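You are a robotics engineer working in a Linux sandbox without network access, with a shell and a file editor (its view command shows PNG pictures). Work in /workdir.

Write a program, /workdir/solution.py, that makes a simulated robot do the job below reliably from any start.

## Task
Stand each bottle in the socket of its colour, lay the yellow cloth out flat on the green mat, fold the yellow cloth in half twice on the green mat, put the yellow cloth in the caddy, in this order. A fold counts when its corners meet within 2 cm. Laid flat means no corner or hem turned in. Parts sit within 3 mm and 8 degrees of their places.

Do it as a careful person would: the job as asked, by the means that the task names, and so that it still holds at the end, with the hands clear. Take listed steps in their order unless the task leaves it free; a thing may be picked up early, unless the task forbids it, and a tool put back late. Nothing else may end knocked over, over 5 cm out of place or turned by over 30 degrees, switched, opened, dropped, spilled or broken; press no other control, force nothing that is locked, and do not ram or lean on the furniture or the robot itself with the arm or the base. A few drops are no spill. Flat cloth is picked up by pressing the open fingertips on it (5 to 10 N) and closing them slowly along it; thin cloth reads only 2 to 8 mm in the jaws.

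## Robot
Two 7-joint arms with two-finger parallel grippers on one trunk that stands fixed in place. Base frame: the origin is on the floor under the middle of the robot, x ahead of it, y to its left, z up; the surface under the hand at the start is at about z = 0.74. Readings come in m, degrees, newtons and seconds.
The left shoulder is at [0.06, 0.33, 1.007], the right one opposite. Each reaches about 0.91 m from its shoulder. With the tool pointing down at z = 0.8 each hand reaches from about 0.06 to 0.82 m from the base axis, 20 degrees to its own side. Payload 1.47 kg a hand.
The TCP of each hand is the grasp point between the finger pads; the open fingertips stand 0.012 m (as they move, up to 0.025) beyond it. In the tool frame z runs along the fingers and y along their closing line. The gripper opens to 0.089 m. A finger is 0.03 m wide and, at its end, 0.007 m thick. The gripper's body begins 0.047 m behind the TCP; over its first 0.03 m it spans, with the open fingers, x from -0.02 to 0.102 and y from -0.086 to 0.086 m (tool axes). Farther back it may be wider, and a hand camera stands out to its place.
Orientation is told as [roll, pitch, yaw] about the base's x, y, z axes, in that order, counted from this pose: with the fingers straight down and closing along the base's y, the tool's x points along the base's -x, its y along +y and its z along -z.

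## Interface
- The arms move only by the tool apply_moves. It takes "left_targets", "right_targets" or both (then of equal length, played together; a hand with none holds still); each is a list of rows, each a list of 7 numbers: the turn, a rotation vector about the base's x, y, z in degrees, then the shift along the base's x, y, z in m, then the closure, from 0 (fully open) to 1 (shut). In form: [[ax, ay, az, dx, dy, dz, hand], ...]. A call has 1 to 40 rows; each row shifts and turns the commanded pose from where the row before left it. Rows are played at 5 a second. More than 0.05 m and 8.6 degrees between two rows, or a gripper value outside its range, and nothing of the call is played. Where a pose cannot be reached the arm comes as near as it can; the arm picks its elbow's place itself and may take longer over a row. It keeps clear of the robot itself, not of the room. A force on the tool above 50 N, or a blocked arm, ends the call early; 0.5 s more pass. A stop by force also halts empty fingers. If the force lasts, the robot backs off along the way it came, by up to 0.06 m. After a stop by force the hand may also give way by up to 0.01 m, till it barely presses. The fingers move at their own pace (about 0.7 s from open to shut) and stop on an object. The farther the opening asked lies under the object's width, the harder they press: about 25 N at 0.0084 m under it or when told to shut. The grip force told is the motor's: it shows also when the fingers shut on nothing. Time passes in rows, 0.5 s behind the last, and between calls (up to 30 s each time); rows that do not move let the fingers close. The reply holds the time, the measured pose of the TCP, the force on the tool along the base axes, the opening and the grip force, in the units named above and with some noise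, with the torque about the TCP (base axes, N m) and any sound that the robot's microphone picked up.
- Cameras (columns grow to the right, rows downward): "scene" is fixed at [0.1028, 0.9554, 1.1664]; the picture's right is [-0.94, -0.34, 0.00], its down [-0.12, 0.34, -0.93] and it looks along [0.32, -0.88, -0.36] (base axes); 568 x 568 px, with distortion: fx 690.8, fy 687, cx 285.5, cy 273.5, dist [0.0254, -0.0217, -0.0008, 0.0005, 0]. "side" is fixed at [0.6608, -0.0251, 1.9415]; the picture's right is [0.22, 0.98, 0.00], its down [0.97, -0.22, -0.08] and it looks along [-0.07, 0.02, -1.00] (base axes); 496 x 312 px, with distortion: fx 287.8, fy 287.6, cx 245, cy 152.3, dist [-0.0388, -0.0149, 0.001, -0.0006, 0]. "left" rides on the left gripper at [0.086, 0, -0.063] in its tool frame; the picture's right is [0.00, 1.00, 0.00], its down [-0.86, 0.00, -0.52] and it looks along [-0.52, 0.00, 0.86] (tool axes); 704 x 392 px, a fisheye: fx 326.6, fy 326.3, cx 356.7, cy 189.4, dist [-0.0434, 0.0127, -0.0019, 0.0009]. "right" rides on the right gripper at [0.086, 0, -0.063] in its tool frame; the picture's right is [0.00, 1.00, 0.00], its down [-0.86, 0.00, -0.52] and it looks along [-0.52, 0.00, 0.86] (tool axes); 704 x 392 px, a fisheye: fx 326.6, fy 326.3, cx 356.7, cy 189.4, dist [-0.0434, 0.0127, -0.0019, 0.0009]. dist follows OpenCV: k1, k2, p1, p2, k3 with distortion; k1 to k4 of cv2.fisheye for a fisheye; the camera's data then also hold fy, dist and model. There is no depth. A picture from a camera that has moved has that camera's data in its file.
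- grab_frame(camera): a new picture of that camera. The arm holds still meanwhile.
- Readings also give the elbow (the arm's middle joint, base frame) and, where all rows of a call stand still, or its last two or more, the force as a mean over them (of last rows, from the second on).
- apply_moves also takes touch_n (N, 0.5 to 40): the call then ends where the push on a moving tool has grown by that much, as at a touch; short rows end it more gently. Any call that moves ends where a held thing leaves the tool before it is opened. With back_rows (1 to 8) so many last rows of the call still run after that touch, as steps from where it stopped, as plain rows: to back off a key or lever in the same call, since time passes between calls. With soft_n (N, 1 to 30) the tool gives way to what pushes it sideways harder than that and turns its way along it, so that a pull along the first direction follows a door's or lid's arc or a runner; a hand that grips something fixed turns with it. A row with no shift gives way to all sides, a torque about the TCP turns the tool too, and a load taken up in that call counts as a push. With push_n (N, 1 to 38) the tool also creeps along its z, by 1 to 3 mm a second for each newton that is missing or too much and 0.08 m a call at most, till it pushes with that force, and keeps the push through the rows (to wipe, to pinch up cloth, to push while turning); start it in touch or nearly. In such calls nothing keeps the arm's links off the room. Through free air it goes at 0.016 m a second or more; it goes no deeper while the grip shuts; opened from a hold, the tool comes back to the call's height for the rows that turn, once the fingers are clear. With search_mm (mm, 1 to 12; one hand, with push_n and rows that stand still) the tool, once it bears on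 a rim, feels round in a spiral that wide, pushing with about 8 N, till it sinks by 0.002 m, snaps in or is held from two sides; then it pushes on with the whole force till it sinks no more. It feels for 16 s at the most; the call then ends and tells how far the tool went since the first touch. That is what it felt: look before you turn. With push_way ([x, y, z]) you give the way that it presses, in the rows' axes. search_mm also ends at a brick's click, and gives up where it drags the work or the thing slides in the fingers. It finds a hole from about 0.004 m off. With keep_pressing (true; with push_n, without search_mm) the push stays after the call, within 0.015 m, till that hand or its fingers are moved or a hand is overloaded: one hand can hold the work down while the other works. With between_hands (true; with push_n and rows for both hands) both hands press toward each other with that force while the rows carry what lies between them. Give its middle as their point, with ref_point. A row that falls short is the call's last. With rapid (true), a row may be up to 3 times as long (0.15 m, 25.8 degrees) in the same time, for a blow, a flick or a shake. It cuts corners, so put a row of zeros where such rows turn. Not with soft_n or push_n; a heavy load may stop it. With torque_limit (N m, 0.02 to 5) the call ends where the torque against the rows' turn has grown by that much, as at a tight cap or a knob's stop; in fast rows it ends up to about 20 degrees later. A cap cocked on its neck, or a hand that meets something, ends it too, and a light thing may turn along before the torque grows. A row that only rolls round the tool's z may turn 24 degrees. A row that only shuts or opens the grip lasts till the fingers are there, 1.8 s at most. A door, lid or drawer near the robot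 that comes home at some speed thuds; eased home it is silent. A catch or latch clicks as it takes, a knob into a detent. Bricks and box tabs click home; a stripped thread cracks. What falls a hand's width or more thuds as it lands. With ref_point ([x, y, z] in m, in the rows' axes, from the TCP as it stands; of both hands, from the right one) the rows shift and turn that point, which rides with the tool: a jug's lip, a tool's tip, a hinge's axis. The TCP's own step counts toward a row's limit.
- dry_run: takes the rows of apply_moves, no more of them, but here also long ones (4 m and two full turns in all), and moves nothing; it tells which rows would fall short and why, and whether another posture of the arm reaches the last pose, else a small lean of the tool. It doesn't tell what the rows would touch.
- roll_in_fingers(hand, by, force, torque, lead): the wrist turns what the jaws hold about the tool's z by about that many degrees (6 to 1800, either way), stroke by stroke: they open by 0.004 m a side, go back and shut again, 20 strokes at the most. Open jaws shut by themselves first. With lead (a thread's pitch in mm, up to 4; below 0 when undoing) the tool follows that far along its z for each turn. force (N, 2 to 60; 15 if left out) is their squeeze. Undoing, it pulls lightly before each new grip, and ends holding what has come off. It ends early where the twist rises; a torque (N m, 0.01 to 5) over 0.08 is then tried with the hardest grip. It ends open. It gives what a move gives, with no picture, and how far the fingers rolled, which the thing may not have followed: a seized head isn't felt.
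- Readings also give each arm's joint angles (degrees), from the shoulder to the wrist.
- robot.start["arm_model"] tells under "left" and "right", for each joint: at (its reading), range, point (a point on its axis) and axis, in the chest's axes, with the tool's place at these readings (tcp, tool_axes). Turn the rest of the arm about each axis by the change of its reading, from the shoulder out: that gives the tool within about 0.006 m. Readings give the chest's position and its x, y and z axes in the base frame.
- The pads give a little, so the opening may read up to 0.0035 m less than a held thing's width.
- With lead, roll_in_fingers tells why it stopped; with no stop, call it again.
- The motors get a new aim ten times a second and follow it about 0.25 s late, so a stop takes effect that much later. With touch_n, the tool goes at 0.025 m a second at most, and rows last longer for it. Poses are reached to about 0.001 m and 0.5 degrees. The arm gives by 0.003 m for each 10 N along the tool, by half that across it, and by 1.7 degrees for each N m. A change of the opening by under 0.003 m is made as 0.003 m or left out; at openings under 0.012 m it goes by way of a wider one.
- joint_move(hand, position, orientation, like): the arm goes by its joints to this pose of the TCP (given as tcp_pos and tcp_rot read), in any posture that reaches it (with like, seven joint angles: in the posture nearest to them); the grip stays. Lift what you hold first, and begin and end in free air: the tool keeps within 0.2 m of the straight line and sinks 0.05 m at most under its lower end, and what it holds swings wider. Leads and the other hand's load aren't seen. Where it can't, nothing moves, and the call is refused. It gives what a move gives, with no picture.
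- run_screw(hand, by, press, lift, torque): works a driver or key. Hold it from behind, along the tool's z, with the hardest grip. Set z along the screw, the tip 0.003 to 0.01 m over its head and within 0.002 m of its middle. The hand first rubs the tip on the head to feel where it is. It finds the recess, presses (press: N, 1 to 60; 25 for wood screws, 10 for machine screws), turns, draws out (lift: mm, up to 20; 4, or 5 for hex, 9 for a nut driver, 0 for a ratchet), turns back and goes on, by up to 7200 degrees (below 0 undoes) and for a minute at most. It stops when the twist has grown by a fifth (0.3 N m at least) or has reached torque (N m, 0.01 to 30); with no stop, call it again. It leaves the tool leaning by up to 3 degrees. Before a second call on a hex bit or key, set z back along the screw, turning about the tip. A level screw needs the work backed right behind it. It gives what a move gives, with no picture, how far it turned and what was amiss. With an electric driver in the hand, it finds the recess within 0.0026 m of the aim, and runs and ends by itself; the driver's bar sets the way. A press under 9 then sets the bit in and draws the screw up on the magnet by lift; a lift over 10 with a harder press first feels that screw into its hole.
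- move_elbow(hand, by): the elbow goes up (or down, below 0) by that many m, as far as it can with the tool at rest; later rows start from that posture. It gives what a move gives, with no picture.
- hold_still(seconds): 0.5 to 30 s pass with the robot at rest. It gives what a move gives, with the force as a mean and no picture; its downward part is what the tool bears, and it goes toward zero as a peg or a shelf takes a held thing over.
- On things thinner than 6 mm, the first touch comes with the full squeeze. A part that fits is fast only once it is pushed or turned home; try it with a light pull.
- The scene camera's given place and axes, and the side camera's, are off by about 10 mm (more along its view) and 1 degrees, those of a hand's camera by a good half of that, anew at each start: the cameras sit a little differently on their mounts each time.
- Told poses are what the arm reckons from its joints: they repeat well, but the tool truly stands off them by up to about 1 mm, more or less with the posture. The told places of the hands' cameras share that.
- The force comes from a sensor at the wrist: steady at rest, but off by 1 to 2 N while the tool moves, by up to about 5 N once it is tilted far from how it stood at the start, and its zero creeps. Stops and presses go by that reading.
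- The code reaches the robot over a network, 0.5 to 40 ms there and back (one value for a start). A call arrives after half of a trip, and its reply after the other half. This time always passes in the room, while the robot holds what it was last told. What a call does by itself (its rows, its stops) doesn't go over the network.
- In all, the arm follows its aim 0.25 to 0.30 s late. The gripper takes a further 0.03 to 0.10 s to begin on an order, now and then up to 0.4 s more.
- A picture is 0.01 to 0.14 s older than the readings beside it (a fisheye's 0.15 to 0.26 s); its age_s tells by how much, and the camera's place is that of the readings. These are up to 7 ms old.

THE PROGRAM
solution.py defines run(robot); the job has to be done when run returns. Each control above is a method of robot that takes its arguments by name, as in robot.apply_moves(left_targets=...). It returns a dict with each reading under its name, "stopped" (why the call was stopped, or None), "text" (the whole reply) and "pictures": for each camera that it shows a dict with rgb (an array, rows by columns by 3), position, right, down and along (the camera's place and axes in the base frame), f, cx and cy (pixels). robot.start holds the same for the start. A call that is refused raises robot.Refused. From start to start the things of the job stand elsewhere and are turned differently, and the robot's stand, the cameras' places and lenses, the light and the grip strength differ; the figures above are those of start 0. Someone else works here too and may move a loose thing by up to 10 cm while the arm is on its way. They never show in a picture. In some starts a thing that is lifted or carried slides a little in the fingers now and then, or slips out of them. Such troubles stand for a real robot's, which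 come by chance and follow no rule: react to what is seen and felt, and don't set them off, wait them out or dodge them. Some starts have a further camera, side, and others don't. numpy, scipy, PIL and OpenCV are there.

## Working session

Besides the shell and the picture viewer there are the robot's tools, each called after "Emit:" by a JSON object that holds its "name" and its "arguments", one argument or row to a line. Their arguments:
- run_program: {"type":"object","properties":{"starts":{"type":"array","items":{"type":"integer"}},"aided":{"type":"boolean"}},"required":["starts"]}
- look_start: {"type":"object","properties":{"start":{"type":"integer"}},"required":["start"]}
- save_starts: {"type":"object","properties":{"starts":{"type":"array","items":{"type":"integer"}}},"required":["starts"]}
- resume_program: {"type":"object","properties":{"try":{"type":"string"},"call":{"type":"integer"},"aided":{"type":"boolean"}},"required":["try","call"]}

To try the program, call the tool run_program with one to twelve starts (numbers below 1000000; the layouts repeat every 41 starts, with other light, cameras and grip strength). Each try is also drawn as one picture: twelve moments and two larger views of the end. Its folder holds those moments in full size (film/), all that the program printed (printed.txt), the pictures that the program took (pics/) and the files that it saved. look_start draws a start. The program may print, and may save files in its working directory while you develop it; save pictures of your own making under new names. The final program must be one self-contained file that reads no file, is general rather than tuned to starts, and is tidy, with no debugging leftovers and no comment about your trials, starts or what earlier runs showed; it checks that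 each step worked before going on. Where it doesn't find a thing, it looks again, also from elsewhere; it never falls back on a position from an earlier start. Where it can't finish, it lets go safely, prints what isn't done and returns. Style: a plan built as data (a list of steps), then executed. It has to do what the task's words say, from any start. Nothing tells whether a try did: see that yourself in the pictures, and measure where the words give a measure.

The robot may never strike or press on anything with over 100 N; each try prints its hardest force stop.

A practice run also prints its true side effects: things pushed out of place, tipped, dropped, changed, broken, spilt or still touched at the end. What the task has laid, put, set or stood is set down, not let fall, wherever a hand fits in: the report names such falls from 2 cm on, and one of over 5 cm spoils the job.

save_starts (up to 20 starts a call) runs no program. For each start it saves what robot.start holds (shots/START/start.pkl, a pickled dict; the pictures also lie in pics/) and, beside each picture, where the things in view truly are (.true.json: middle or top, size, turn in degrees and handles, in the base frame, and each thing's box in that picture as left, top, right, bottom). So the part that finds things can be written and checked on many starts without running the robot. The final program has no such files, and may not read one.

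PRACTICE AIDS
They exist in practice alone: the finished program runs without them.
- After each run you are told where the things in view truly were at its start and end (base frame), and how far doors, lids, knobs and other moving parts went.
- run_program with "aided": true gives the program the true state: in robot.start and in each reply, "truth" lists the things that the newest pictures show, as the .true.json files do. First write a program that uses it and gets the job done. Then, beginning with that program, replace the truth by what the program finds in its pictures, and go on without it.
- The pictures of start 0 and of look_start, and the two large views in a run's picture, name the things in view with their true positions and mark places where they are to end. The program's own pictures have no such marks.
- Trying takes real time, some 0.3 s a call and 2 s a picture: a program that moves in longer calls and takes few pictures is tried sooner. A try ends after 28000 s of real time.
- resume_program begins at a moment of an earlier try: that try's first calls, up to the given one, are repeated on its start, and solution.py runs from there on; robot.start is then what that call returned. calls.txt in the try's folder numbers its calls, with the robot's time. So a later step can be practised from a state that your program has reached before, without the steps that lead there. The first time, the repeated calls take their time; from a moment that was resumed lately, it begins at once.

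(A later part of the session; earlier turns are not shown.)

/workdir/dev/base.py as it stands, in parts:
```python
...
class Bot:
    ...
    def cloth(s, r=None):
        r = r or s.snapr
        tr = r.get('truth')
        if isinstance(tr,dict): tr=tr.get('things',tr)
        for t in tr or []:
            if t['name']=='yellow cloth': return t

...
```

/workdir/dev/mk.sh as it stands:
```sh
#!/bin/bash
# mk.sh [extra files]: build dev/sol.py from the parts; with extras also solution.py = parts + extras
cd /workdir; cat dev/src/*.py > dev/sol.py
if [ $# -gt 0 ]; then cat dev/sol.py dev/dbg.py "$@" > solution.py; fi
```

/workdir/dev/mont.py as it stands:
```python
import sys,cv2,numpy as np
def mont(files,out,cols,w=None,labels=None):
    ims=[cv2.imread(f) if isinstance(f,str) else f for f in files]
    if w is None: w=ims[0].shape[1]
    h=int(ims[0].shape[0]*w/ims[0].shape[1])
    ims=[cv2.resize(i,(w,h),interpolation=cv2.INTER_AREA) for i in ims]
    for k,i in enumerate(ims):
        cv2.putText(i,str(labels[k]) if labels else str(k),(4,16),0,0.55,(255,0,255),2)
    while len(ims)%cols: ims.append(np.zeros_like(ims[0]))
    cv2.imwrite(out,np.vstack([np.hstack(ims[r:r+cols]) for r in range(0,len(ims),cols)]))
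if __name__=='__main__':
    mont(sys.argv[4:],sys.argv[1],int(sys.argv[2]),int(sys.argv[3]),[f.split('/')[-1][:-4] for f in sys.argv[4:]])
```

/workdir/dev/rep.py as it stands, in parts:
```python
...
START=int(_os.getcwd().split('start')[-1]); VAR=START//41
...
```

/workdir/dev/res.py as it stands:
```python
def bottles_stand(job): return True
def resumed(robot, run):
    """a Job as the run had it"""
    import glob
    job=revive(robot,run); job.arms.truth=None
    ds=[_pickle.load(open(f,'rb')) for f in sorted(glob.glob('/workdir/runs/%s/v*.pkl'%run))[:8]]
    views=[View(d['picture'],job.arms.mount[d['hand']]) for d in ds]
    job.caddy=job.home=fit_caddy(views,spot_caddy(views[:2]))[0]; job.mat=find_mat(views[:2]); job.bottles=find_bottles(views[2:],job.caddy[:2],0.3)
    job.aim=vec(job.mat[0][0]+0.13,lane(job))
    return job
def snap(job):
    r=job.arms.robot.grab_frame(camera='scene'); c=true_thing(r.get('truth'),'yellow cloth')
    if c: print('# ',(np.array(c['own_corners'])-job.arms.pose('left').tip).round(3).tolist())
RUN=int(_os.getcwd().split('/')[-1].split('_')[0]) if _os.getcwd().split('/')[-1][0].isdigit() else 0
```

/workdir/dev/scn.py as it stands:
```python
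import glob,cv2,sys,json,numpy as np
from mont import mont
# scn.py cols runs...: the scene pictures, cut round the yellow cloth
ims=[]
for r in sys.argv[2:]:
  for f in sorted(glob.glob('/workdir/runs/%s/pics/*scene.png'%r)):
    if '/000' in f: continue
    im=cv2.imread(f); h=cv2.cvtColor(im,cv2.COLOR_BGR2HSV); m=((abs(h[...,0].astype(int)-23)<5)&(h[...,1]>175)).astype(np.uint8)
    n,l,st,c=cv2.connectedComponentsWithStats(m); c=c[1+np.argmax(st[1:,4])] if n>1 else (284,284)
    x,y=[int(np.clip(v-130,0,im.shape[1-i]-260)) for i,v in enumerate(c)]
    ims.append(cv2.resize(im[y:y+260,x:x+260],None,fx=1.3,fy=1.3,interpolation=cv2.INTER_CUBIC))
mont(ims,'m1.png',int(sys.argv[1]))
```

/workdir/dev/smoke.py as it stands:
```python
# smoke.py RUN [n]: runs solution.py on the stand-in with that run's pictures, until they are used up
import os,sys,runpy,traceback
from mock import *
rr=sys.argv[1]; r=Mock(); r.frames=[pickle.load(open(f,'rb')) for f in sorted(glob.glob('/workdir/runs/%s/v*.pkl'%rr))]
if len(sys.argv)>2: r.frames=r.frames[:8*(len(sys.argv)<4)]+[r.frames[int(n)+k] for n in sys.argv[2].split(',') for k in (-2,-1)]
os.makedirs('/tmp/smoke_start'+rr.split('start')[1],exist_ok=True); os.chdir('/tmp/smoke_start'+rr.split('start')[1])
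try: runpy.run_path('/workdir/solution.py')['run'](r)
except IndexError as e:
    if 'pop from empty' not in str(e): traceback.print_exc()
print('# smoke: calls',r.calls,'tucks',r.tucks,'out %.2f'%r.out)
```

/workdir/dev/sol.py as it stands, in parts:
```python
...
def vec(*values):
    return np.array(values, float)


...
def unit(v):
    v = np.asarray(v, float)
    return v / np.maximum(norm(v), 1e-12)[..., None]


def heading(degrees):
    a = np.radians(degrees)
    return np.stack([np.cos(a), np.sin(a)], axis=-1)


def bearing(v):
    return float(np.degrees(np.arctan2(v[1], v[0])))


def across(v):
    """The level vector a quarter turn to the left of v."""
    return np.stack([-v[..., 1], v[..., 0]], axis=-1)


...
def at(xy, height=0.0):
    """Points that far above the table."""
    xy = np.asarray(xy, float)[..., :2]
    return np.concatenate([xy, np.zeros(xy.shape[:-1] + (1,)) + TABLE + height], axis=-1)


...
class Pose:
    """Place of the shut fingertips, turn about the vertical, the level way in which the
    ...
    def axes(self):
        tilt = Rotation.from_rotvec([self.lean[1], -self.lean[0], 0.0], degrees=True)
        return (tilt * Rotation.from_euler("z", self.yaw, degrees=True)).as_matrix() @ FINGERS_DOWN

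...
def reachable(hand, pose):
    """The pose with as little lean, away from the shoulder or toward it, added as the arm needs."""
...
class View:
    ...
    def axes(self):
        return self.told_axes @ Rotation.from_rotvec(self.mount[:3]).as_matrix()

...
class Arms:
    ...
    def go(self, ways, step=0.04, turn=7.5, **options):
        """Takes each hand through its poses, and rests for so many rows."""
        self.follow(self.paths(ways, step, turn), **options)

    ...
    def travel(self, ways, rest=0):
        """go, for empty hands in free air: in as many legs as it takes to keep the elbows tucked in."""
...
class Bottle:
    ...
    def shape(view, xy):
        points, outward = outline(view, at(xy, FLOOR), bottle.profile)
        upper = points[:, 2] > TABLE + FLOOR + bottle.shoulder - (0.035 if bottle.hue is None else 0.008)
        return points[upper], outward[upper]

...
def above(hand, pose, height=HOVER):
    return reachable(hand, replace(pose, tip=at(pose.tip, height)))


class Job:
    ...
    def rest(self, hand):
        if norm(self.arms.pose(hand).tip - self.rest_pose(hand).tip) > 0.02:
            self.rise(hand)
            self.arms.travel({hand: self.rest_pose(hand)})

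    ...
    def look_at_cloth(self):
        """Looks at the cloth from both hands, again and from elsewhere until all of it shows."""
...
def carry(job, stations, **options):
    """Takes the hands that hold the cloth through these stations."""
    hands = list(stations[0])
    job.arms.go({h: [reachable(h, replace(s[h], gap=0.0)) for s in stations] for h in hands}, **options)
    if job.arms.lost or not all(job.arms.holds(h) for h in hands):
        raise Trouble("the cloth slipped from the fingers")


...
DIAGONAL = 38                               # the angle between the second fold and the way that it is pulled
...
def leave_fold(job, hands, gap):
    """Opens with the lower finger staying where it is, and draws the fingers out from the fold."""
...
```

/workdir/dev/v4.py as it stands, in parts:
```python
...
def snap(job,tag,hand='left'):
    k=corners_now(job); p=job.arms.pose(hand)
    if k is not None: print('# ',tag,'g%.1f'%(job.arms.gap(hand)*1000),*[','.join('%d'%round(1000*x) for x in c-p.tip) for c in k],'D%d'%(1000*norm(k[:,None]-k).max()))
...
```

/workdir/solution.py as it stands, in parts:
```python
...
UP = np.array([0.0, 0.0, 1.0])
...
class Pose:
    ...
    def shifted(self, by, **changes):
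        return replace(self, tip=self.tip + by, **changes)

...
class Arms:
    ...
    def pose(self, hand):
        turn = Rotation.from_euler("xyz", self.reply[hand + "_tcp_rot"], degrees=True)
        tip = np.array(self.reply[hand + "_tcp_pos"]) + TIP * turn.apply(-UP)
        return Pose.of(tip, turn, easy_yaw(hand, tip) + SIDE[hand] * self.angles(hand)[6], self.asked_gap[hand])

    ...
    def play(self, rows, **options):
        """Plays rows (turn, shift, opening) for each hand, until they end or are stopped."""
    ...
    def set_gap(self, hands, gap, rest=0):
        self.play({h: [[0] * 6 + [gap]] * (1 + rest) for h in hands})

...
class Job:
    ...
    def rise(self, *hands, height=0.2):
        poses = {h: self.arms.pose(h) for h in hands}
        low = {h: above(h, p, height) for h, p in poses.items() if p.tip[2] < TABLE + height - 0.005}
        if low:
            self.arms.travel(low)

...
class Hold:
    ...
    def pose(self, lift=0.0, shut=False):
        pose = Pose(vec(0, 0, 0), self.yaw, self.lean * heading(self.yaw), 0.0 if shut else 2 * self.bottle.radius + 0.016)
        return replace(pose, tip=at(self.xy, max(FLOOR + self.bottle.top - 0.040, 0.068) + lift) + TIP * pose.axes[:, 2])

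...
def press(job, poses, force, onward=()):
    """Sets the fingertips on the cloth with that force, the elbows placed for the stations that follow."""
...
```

View /workdir/dev/m1.png

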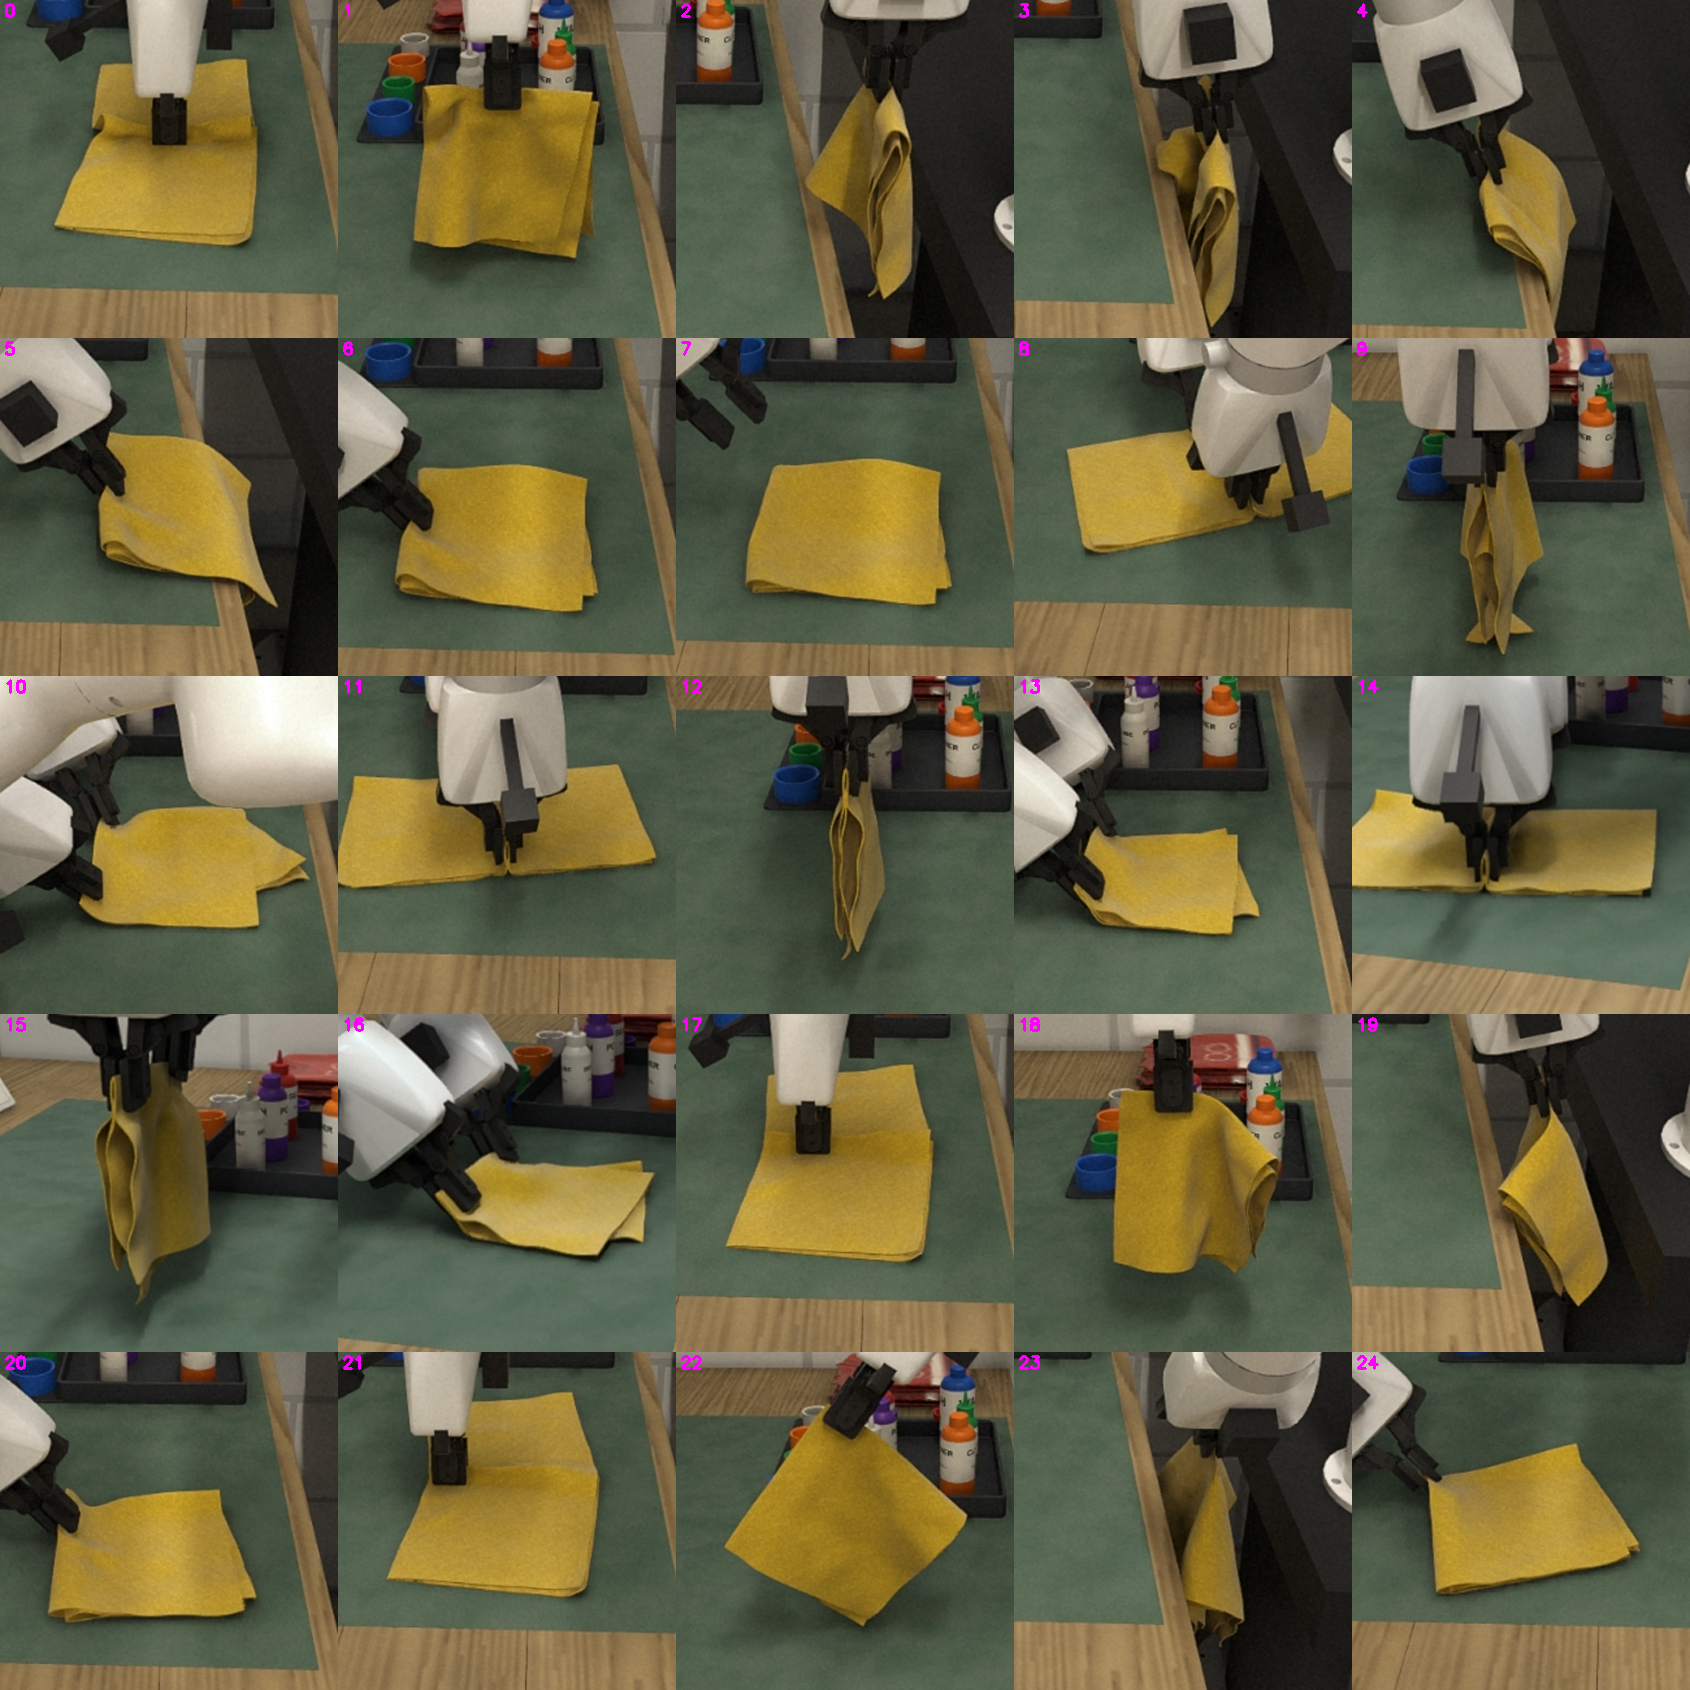

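```bash
cd /workdir/dev; cat > v5.py <<'E'
def run(robot):
    job=resumed(robot,'045_start%d'%START); job.look_at_cloth(); LAST[0]='stow'
    arms, hand, box = job.arms, "left", job.cloth.box()
    middles = (box + np.roll(box, 1, axis=0)) / 2
    k = np.argmax(middles @ heading(DIAGONAL))
    out = unit(across(box[k - 1] - box[k]))
    hold = Pose(vec(0, 0, 0), bearing(out) + 90, -40 * out)
    rising = hold.axes[:, 1] * np.sign(hold.axes[2, 1])
    def lower_finger(beyond, height, gap):
        return reachable(hand, replace(hold, tip=at(middles[k] + beyond * out, height) + rising * gap / 2, gap=gap))
    job.rest("right")
    arms.travel({hand: [above(hand, lower_finger(0.025, 0, 0.035)), lower_finger(0.025, 0.03, 0.035), lower_finger(0.018, 0.007, 0.035)]}); snap(job,'before')
    arms.go({hand: lower_finger(-0.018, 0.005, 0.035)}, step=0.008); snap(job,'under')
    arms.go({hand: replace(lower_finger(-0.024, 0.009, 0.004), gap=0.0)}, step=0.004); snap(job,'shut')
    carry(job, [{hand: replace(hold, tip=at(middles[k] - back * out, height), lean=-lean * out)} for back, height, lean in ((0.05, 0.06, 25), (0.10, 0.19, 0))], step=0.02); snap(job,'hang')
    carry(job, [{hand: replace(hold, tip=at(middles[k] - back * out, height), lean=-lean * out)} for back, height, lean in ((0.20, 0.16, 0), (0.12, 0.135, 10))], step=0.015); snap(job,'brush')
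    carry(job, [{hand: replace(hold, tip=at(middles[k] - back * out, height), lean=-lean * out)} for back, height, lean in ((0.05, 0.07, 20), (-0.02, 0.02, 30))], step=0.015); snap(job,'laid')
    leave_fold(job,[hand],0.03); job.look_at_cloth()
E
sed -n '1,6p' v4.py > snap.py; cd ..; dev/mk.sh dev/rep.py dev/res.py dev/snap.py dev/v5.py; cd dev; python3 smoke.py 045_start83 16,16 x 2>&1 | tail
```

```text
# look 2 start A0.29 |0.28 z 4 1 1 4 t0
# look 4 stow A0.29 box 148 157 176 188 f19 |0.28 z 4 1 1 4 d 40 xy 40 t0
# smoke: calls 12 tucks 1 out 0.44
```

Emit:
{"name": "resume_program", "arguments": {
  "try": "runs/057_start83",
  "call": 103,
  "aided": true
}}

```text
start 83: the program ran to its end; ended at 231 s after 23 calls; force stops 0; side effects: none; picture: runs/058_start83/film.png
truly, at the start (base frame, m): bike wash bottle middle [0.368, -0.117, 0.803], turned -110.0 degrees; wet lube bottle middle [0.36, -0.039, 0.799], turned -97.0 degrees; chain cleaner bottle middle [0.37, 0.035, 0.798], turned -84.0 degrees; dry lube bottle middle [0.472, 0.037, 0.799], turned -70.0 degrees; frame polish bottle middle [0.465, -0.035, 0.794], turned -70.0 degrees; tyre sealant bottle middle [0.474, -0.115, 0.801], turned -70.0 degrees; yellow cloth middle [0.503, 0.299, 0.76], its own corners [[0.525, 0.154, 0.741], [0.514, 0.3, 0.741], [0.388, 0.401, 0.741], [0.598, 0.312, 0.741]], 30% lying open; green mat top [0.56, 0.125, 0.74], turned -90.0 degrees; caddy top [0.425, -0.041, 0.744], turned -90.0 degrees; folded red jersey middle [0.455, -0.375, 0.771], turned -89.0 degrees; care caddy middle [0.46, -0.075, 0.755], turned -90.0 degrees; folded red jersey middle [0.465, -0.37, 0.75], turned -91.0 degrees
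truly, at the end (base frame, m): bike wash bottle middle [0.368, -0.117, 0.803], turned -110.0 degrees; wet lube bottle middle [0.36, -0.039, 0.799], turned -97.0 degrees; chain cleaner bottle middle [0.37, 0.035, 0.798], turned -84.0 degrees; dry lube bottle middle [0.472, 0.037, 0.799], turned -70.0 degrees; frame polish bottle middle [0.465, -0.035, 0.794], turned -70.0 degrees; tyre sealant bottle middle [0.474, -0.115, 0.801], turned -70.0 degrees; yellow cloth middle [0.462, 0.367, 0.757], its own corners [[0.378, 0.409, 0.744], [0.407, 0.41, 0.741], [0.397, 0.35, 0.741], [0.392, 0.353, 0.743]], 24% lying open; green mat top [0.56, 0.125, 0.74], turned -90.0 degrees; caddy top [0.425, -0.041, 0.744], turned -90.0 degrees; new bearing middle [0.588, 0.613, 0.762], turned -90.0 degrees; scrap tin middle [0.675, 0.575, 0.754], turned -90.0 degrees; care caddy middle [0.46, -0.075, 0.755], turned -90.0 degrees
# look 2 start A0.28 |0.28 z 12 1 1 5 t205
#  before g35.5 -176,-26,-6 -175,-42,-17 -178,-47,-17 -180,-36,-13 D23
#  under g35.5 -156,-5,-5 -154,-21,-16 -157,-26,-16 -160,-15,-12 D23
#  shut g1.5 -160,-7,1 -165,-28,-10 -168,-32,-10 -170,-21,-6 D28
#  hang g1.3 -32,59,-147 15,69,-173 -56,9,-188 -59,14,-188 D94
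#  brush g1.3 -95,19,-130 -63,44,-134 -43,18,-134 -48,21,-133 D52
#  laid g0.8 -162,-12,-16 -132,-11,-19 -143,-71,-19 -148,-68,-18 D62
# look 4 stow A0.23 box 131 145 164 175 f18 |0.24 z 4 1 1 3 d 62 xy 62 t231
```

```bash
cd /workdir/dev; python3 scn.py 6 '058*'; python3 -c "
import cv2; im=cv2.imread('m1.png'); h,w=im.shape[:2]; import numpy as np
cv2.imwrite('m1.png',cv2.resize(np.vstack([im[:,:w//2],im[:,w//2:]]),None,fx=1.5,fy=1.5,interpolation=cv2.INTER_CUBIC))"
```

```text
(no output)
```

View /workdir/dev/m1.png

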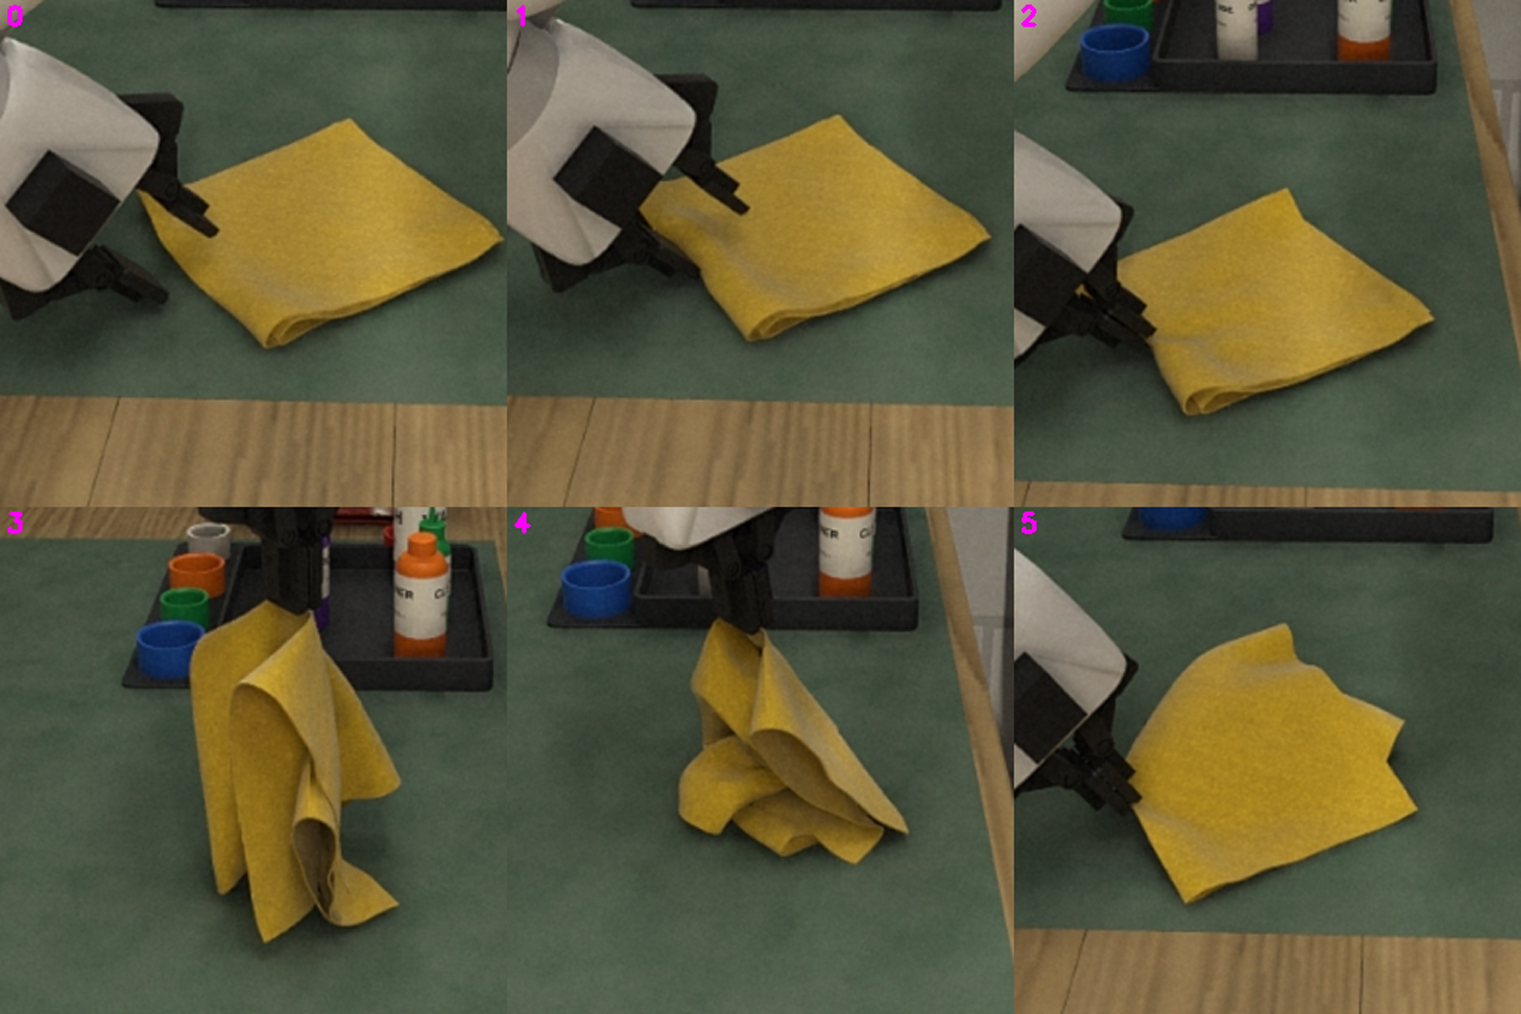

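```bash
cd /workdir/dev; cat > v6.py <<'E'
def run(robot):
    V=RUN%3
    job=resumed(robot,'045_start%d'%START); job.look_at_cloth(); LAST[0]='stow'
    arms, hand, box = job.arms, "left", job.cloth.box()
    k=np.argmax(box[:,0]); out=unit(box[k]-box[k-2]); o=job.cloth.outline; tip=box[k]+out*((o-box[k])@out).max()
    print('# V',V,box[k],tip)
    job.rest("right"); yaw=bearing(out)+90
    if V==0:
        hold = Pose(vec(0, 0, 0), yaw, -40 * out); rising = hold.axes[:, 1] * np.sign(hold.axes[2, 1])
        def lower_finger(beyond, height, gap):
            return reachable(hand, replace(hold, tip=at(tip + beyond * out, height) + rising * gap / 2, gap=gap))
        arms.travel({hand: [above(hand, lower_finger(0.025, 0, 0.035)), lower_finger(0.025, 0.03, 0.035), lower_finger(0.012, 0.006, 0.035)]}); snap(job,'before')
        arms.go({hand: lower_finger(-0.022, 0.004, 0.035)}, step=0.008); snap(job,'under')
        arms.go({hand: replace(lower_finger(-0.026, 0.009, 0.004), gap=0.0)}, step=0.004); snap(job,'shut')
    if V==1:
        gap=0.044; pose=Pose(at(tip+(gap/2-0.032)*out),yaw,vec(0,0),gap)
        press(job,{hand:pose.shifted(0.004*UP)},6); snap(job,'before')
        arms.play({hand:[[0,0,0,*(-0.002*out),0,g] for g in (*np.arange(gap-0.004,0.011,-0.004),)]},push_n=6,push_way=[0,0,-1]); snap(job,'under')
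        arms.play({hand:[[0,0,0,*(-0.004*out),0,0]]},push_n=6,push_way=[0,0,-1]); snap(job,'shut')
    if V==2:
        yaw+=90; pose=Pose(at(tip-0.008*out),yaw,vec(0,0),0.06)
        press(job,{hand:pose},4); snap(job,'before')
        arms.play({hand:[[0]*6+[g] for g in np.arange(0.054,0.011,-0.006)]},push_n=4,push_way=[0,0,-1]); snap(job,'under')
        arms.play({hand:[[0]*7]},push_n=4,push_way=[0,0,-1]); snap(job,'shut')
    def st(*ss): carry(job,[{hand:Pose(at(tip-back*out,h),yaw,-lean*out)} for back,h,lean in ss],step=0.02)
    st((0.03,0.05,20),(0.15,0.21,0),(0.27,0.25,0)); snap(job,'hang')
    st((0.27,0.225,0),(0.20,0.20,0),(0.16,0.175,5)); snap(job,'brush')
    st((0.06,0.08,20),(-0.02,0.02,30)); snap(job,'laid')
    if V==2: arms.set_gap([hand],0.04,rest=1); job.rise(hand)
    else: leave_fold(job,[hand],0.03)
    job.look_at_cloth()
E
cd ..; dev/mk.sh dev/rep.py dev/res.py dev/snap.py dev/v6.py; cd dev; for v in 0 1 2; do sed -i "s/^    V=.*/    V=$v/" ../solution.py; python3 smoke.py 045_start83 16,16 x 2>&1 | tail -1; done; cd ..; dev/mk.sh dev/rep.py dev/res.py dev/snap.py dev/v6.py
```

```text
# smoke: calls 12 tucks 1 out 0.44
# smoke: calls 15 tucks 1 out 0.44
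# smoke: calls 14 tucks 1 out 0.44
```

Emit:
{"name": "resume_program", "arguments": {
  "try": "runs/057_start83",
  "call": 103,
  "aided": true
}}

```text
start 83: the program ran to its end; ended at 243 s after 25 calls; force stops 0; side effects: none; picture: runs/059_start83/film.png
truly, at the start (base frame, m): bike wash bottle middle [0.368, -0.117, 0.803], turned -110.0 degrees; wet lube bottle middle [0.36, -0.039, 0.799], turned -97.0 degrees; chain cleaner bottle middle [0.37, 0.035, 0.798], turned -84.0 degrees; dry lube bottle middle [0.472, 0.037, 0.799], turned -70.0 degrees; frame polish bottle middle [0.465, -0.035, 0.794], turned -70.0 degrees; tyre sealant bottle middle [0.474, -0.115, 0.801], turned -70.0 degrees; yellow cloth middle [0.503, 0.299, 0.76], its own corners [[0.525, 0.154, 0.741], [0.514, 0.3, 0.741], [0.388, 0.401, 0.741], [0.598, 0.312, 0.741]], 30% lying open; green mat top [0.56, 0.125, 0.74], turned -90.0 degrees; caddy top [0.425, -0.041, 0.744], turned -90.0 degrees; folded red jersey middle [0.455, -0.375, 0.771], turned -89.0 degrees; care caddy middle [0.46, -0.075, 0.755], turned -90.0 degrees; folded red jersey middle [0.465, -0.37, 0.75], turned -91.0 degrees
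truly, at the end (base frame, m): bike wash bottle middle [0.368, -0.117, 0.803], turned -110.0 degrees; wet lube bottle middle [0.36, -0.039, 0.799], turned -97.0 degrees; chain cleaner bottle middle [0.37, 0.035, 0.798], turned -84.0 degrees; dry lube bottle middle [0.472, 0.037, 0.799], turned -70.0 degrees; frame polish bottle middle [0.465, -0.035, 0.794], turned -70.0 degrees; tyre sealant bottle middle [0.474, -0.115, 0.801], turned -70.0 degrees; yellow cloth middle [0.501, 0.355, 0.744], its own corners [[0.403, 0.366, 0.751], [0.403, 0.387, 0.745], [0.389, 0.36, 0.741], [0.391, 0.341, 0.749]], 29% lying open; green mat top [0.56, 0.125, 0.74], turned -90.0 degrees; caddy top [0.425, -0.041, 0.744], turned -90.0 degrees; new bearing middle [0.588, 0.613, 0.762], turned -90.0 degrees; scrap tin middle [0.675, 0.575, 0.754], turned -90.0 degrees; care caddy middle [0.46, -0.075, 0.755], turned -90.0 degrees
# look 2 start A0.28 |0.28 z 12 1 1 5 t205
# V 2 [0.5742 0.3481] [0.5686 0.3488]
#  before g59.5 -210,35,15 -209,19,4 -212,14,4 -214,25,8 D23
#  under g11.2 -212,32,12 -210,17,1 -213,12,1 -215,23,5 D22
#  shut g4.0 -211,29,13 -209,14,1 -212,9,1 -215,20,4 D23
#  hang g4.0 -63,15,-159 -27,23,-183 -49,2,-181 -66,-7,-174 D50
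#  brush g4.0 -48,8,-157 -24,25,-174 -50,1,-174 -58,-15,-171 D52
#  laid g4.0 -185,20,-9 -185,41,-16 -200,13,-19 -198,-6,-11 D49
# look 4 stow A0.29 box 152 154 176 186 f18 |0.29 z 11 5 1 9 d 48 xy 48 t243
```

Emit:
{"name": "resume_program", "arguments": {
  "try": "runs/057_start83",
  "call": 103,
  "aided": true
}}

```text
start 83: the program ran to its end; ended at 236 s after 24 calls; force stops 0; side effects: none; picture: runs/060_start83/film.png
truly, at the start (base frame, m): bike wash bottle middle [0.368, -0.117, 0.803], turned -110.0 degrees; wet lube bottle middle [0.36, -0.039, 0.799], turned -97.0 degrees; chain cleaner bottle middle [0.37, 0.035, 0.798], turned -84.0 degrees; dry lube bottle middle [0.472, 0.037, 0.799], turned -70.0 degrees; frame polish bottle middle [0.465, -0.035, 0.794], turned -70.0 degrees; tyre sealant bottle middle [0.474, -0.115, 0.801], turned -70.0 degrees; yellow cloth middle [0.503, 0.299, 0.76], its own corners [[0.525, 0.154, 0.741], [0.514, 0.3, 0.741], [0.388, 0.401, 0.741], [0.598, 0.312, 0.741]], 30% lying open; green mat top [0.56, 0.125, 0.74], turned -90.0 degrees; caddy top [0.425, -0.041, 0.744], turned -90.0 degrees; folded red jersey middle [0.455, -0.375, 0.771], turned -89.0 degrees; care caddy middle [0.46, -0.075, 0.755], turned -90.0 degrees; folded red jersey middle [0.465, -0.37, 0.75], turned -91.0 degrees
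truly, at the end (base frame, m): bike wash bottle middle [0.368, -0.117, 0.803], turned -110.0 degrees; wet lube bottle middle [0.36, -0.039, 0.799], turned -97.0 degrees; chain cleaner bottle middle [0.37, 0.035, 0.798], turned -84.0 degrees; dry lube bottle middle [0.472, 0.037, 0.799], turned -70.0 degrees; frame polish bottle middle [0.465, -0.035, 0.794], turned -70.0 degrees; tyre sealant bottle middle [0.474, -0.115, 0.801], turned -70.0 degrees; yellow cloth middle [0.509, 0.366, 0.744], its own corners [[0.407, 0.399, 0.752], [0.41, 0.391, 0.743], [0.403, 0.381, 0.741], [0.403, 0.386, 0.747]], 28% lying open; green mat top [0.56, 0.125, 0.74], turned -90.0 degrees; caddy top [0.425, -0.041, 0.744], turned -90.0 degrees; new bearing middle [0.588, 0.613, 0.762], turned -90.0 degrees; scrap tin middle [0.675, 0.575, 0.754], turned -90.0 degrees; care caddy middle [0.46, -0.075, 0.755], turned -90.0 degrees
# look 2 start A0.28 |0.28 z 12 1 1 5 t205
# V 0 [0.5744 0.3481] [0.5688 0.3488]
#  before g35.2 -217,35,-5 -216,19,-16 -219,14,-16 -221,25,-12 D23
#  under g35.2 -183,32,-3 -181,16,-14 -184,11,-14 -186,22,-10 D23
#  shut g4.0 -189,33,1 -188,17,-10 -191,12,-10 -193,23,-6 D23
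#  hang g4.0 -20,37,-192 -9,28,-194 -13,17,-198 -21,24,-195 D22
#  brush g4.0 -45,38,-174 -28,29,-174 -42,18,-174 -46,24,-173 D20
#  laid g4.0 -182,53,-9 -179,45,-18 -186,35,-20 -186,40,-14 D21
# look 4 stow A0.27 box 155 158 168 169 f12 |0.28 z 12 3 1 7 d 21 xy 18 t235
```

Emit:
{"name": "resume_program", "arguments": {
  "try": "runs/057_start83",
  "call": 103,
  "aided": true
}}

```text
start 83: the program ran to its end; ended at 237 s after 26 calls; force stops 0; side effects: none; picture: runs/061_start83/film.png
truly, at the start (base frame, m): bike wash bottle middle [0.368, -0.117, 0.803], turned -110.0 degrees; wet lube bottle middle [0.36, -0.039, 0.799], turned -97.0 degrees; chain cleaner bottle middle [0.37, 0.035, 0.798], turned -84.0 degrees; dry lube bottle middle [0.472, 0.037, 0.799], turned -70.0 degrees; frame polish bottle middle [0.465, -0.035, 0.794], turned -70.0 degrees; tyre sealant bottle middle [0.474, -0.115, 0.801], turned -70.0 degrees; yellow cloth middle [0.503, 0.299, 0.76], its own corners [[0.525, 0.154, 0.741], [0.514, 0.3, 0.741], [0.388, 0.401, 0.741], [0.598, 0.312, 0.741]], 30% lying open; green mat top [0.56, 0.125, 0.74], turned -90.0 degrees; caddy top [0.425, -0.041, 0.744], turned -90.0 degrees; folded red jersey middle [0.455, -0.375, 0.771], turned -89.0 degrees; care caddy middle [0.46, -0.075, 0.755], turned -90.0 degrees; folded red jersey middle [0.465, -0.37, 0.75], turned -91.0 degrees
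truly, at the end (base frame, m): bike wash bottle middle [0.368, -0.117, 0.803], turned -110.0 degrees; wet lube bottle middle [0.36, -0.039, 0.799], turned -97.0 degrees; chain cleaner bottle middle [0.37, 0.035, 0.798], turned -84.0 degrees; dry lube bottle middle [0.472, 0.037, 0.799], turned -70.0 degrees; frame polish bottle middle [0.465, -0.035, 0.794], turned -70.0 degrees; tyre sealant bottle middle [0.474, -0.115, 0.801], turned -70.0 degrees; yellow cloth middle [0.495, 0.366, 0.746], its own corners [[0.392, 0.391, 0.751], [0.399, 0.39, 0.743], [0.386, 0.373, 0.741], [0.386, 0.373, 0.747]], 27% lying open; green mat top [0.56, 0.125, 0.74], turned -90.0 degrees; caddy top [0.425, -0.041, 0.744], turned -90.0 degrees; new bearing middle [0.588, 0.613, 0.762], turned -90.0 degrees; scrap tin middle [0.675, 0.575, 0.754], turned -90.0 degrees; care caddy middle [0.46, -0.075, 0.755], turned -90.0 degrees
# look 2 start A0.28 |0.28 z 12 1 1 5 t205
# V 1 [0.574  0.3484] [0.5686 0.349 ]
#  before g44.5 -209,35,10 -208,19,-1 -211,14,-1 -213,25,3 D23
#  under g11.5 -189,35,8 -188,18,-3 -191,13,-3 -193,25,1 D24
#  shut g4.0 -185,35,9 -184,18,-2 -187,13,-2 -189,25,2 D24
#  hang g3.5 -44,32,-197 -24,29,-201 -28,15,-209 -42,17,-205 D26
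#  brush g3.5 -78,40,-174 -58,38,-174 -81,22,-174 -83,21,-173 D30
#  laid g3.5 -196,45,-10 -190,44,-18 -203,27,-20 -202,27,-14 D21
# look 4 stow A0.27 box 152 157 161 175 f11 |0.27 z 11 3 1 7 d 22 xy 21 t237
```

```bash
cd /workdir/dev; python3 scn.py 6 '059*' '060*' '061*'
```

```text
(no output)
```

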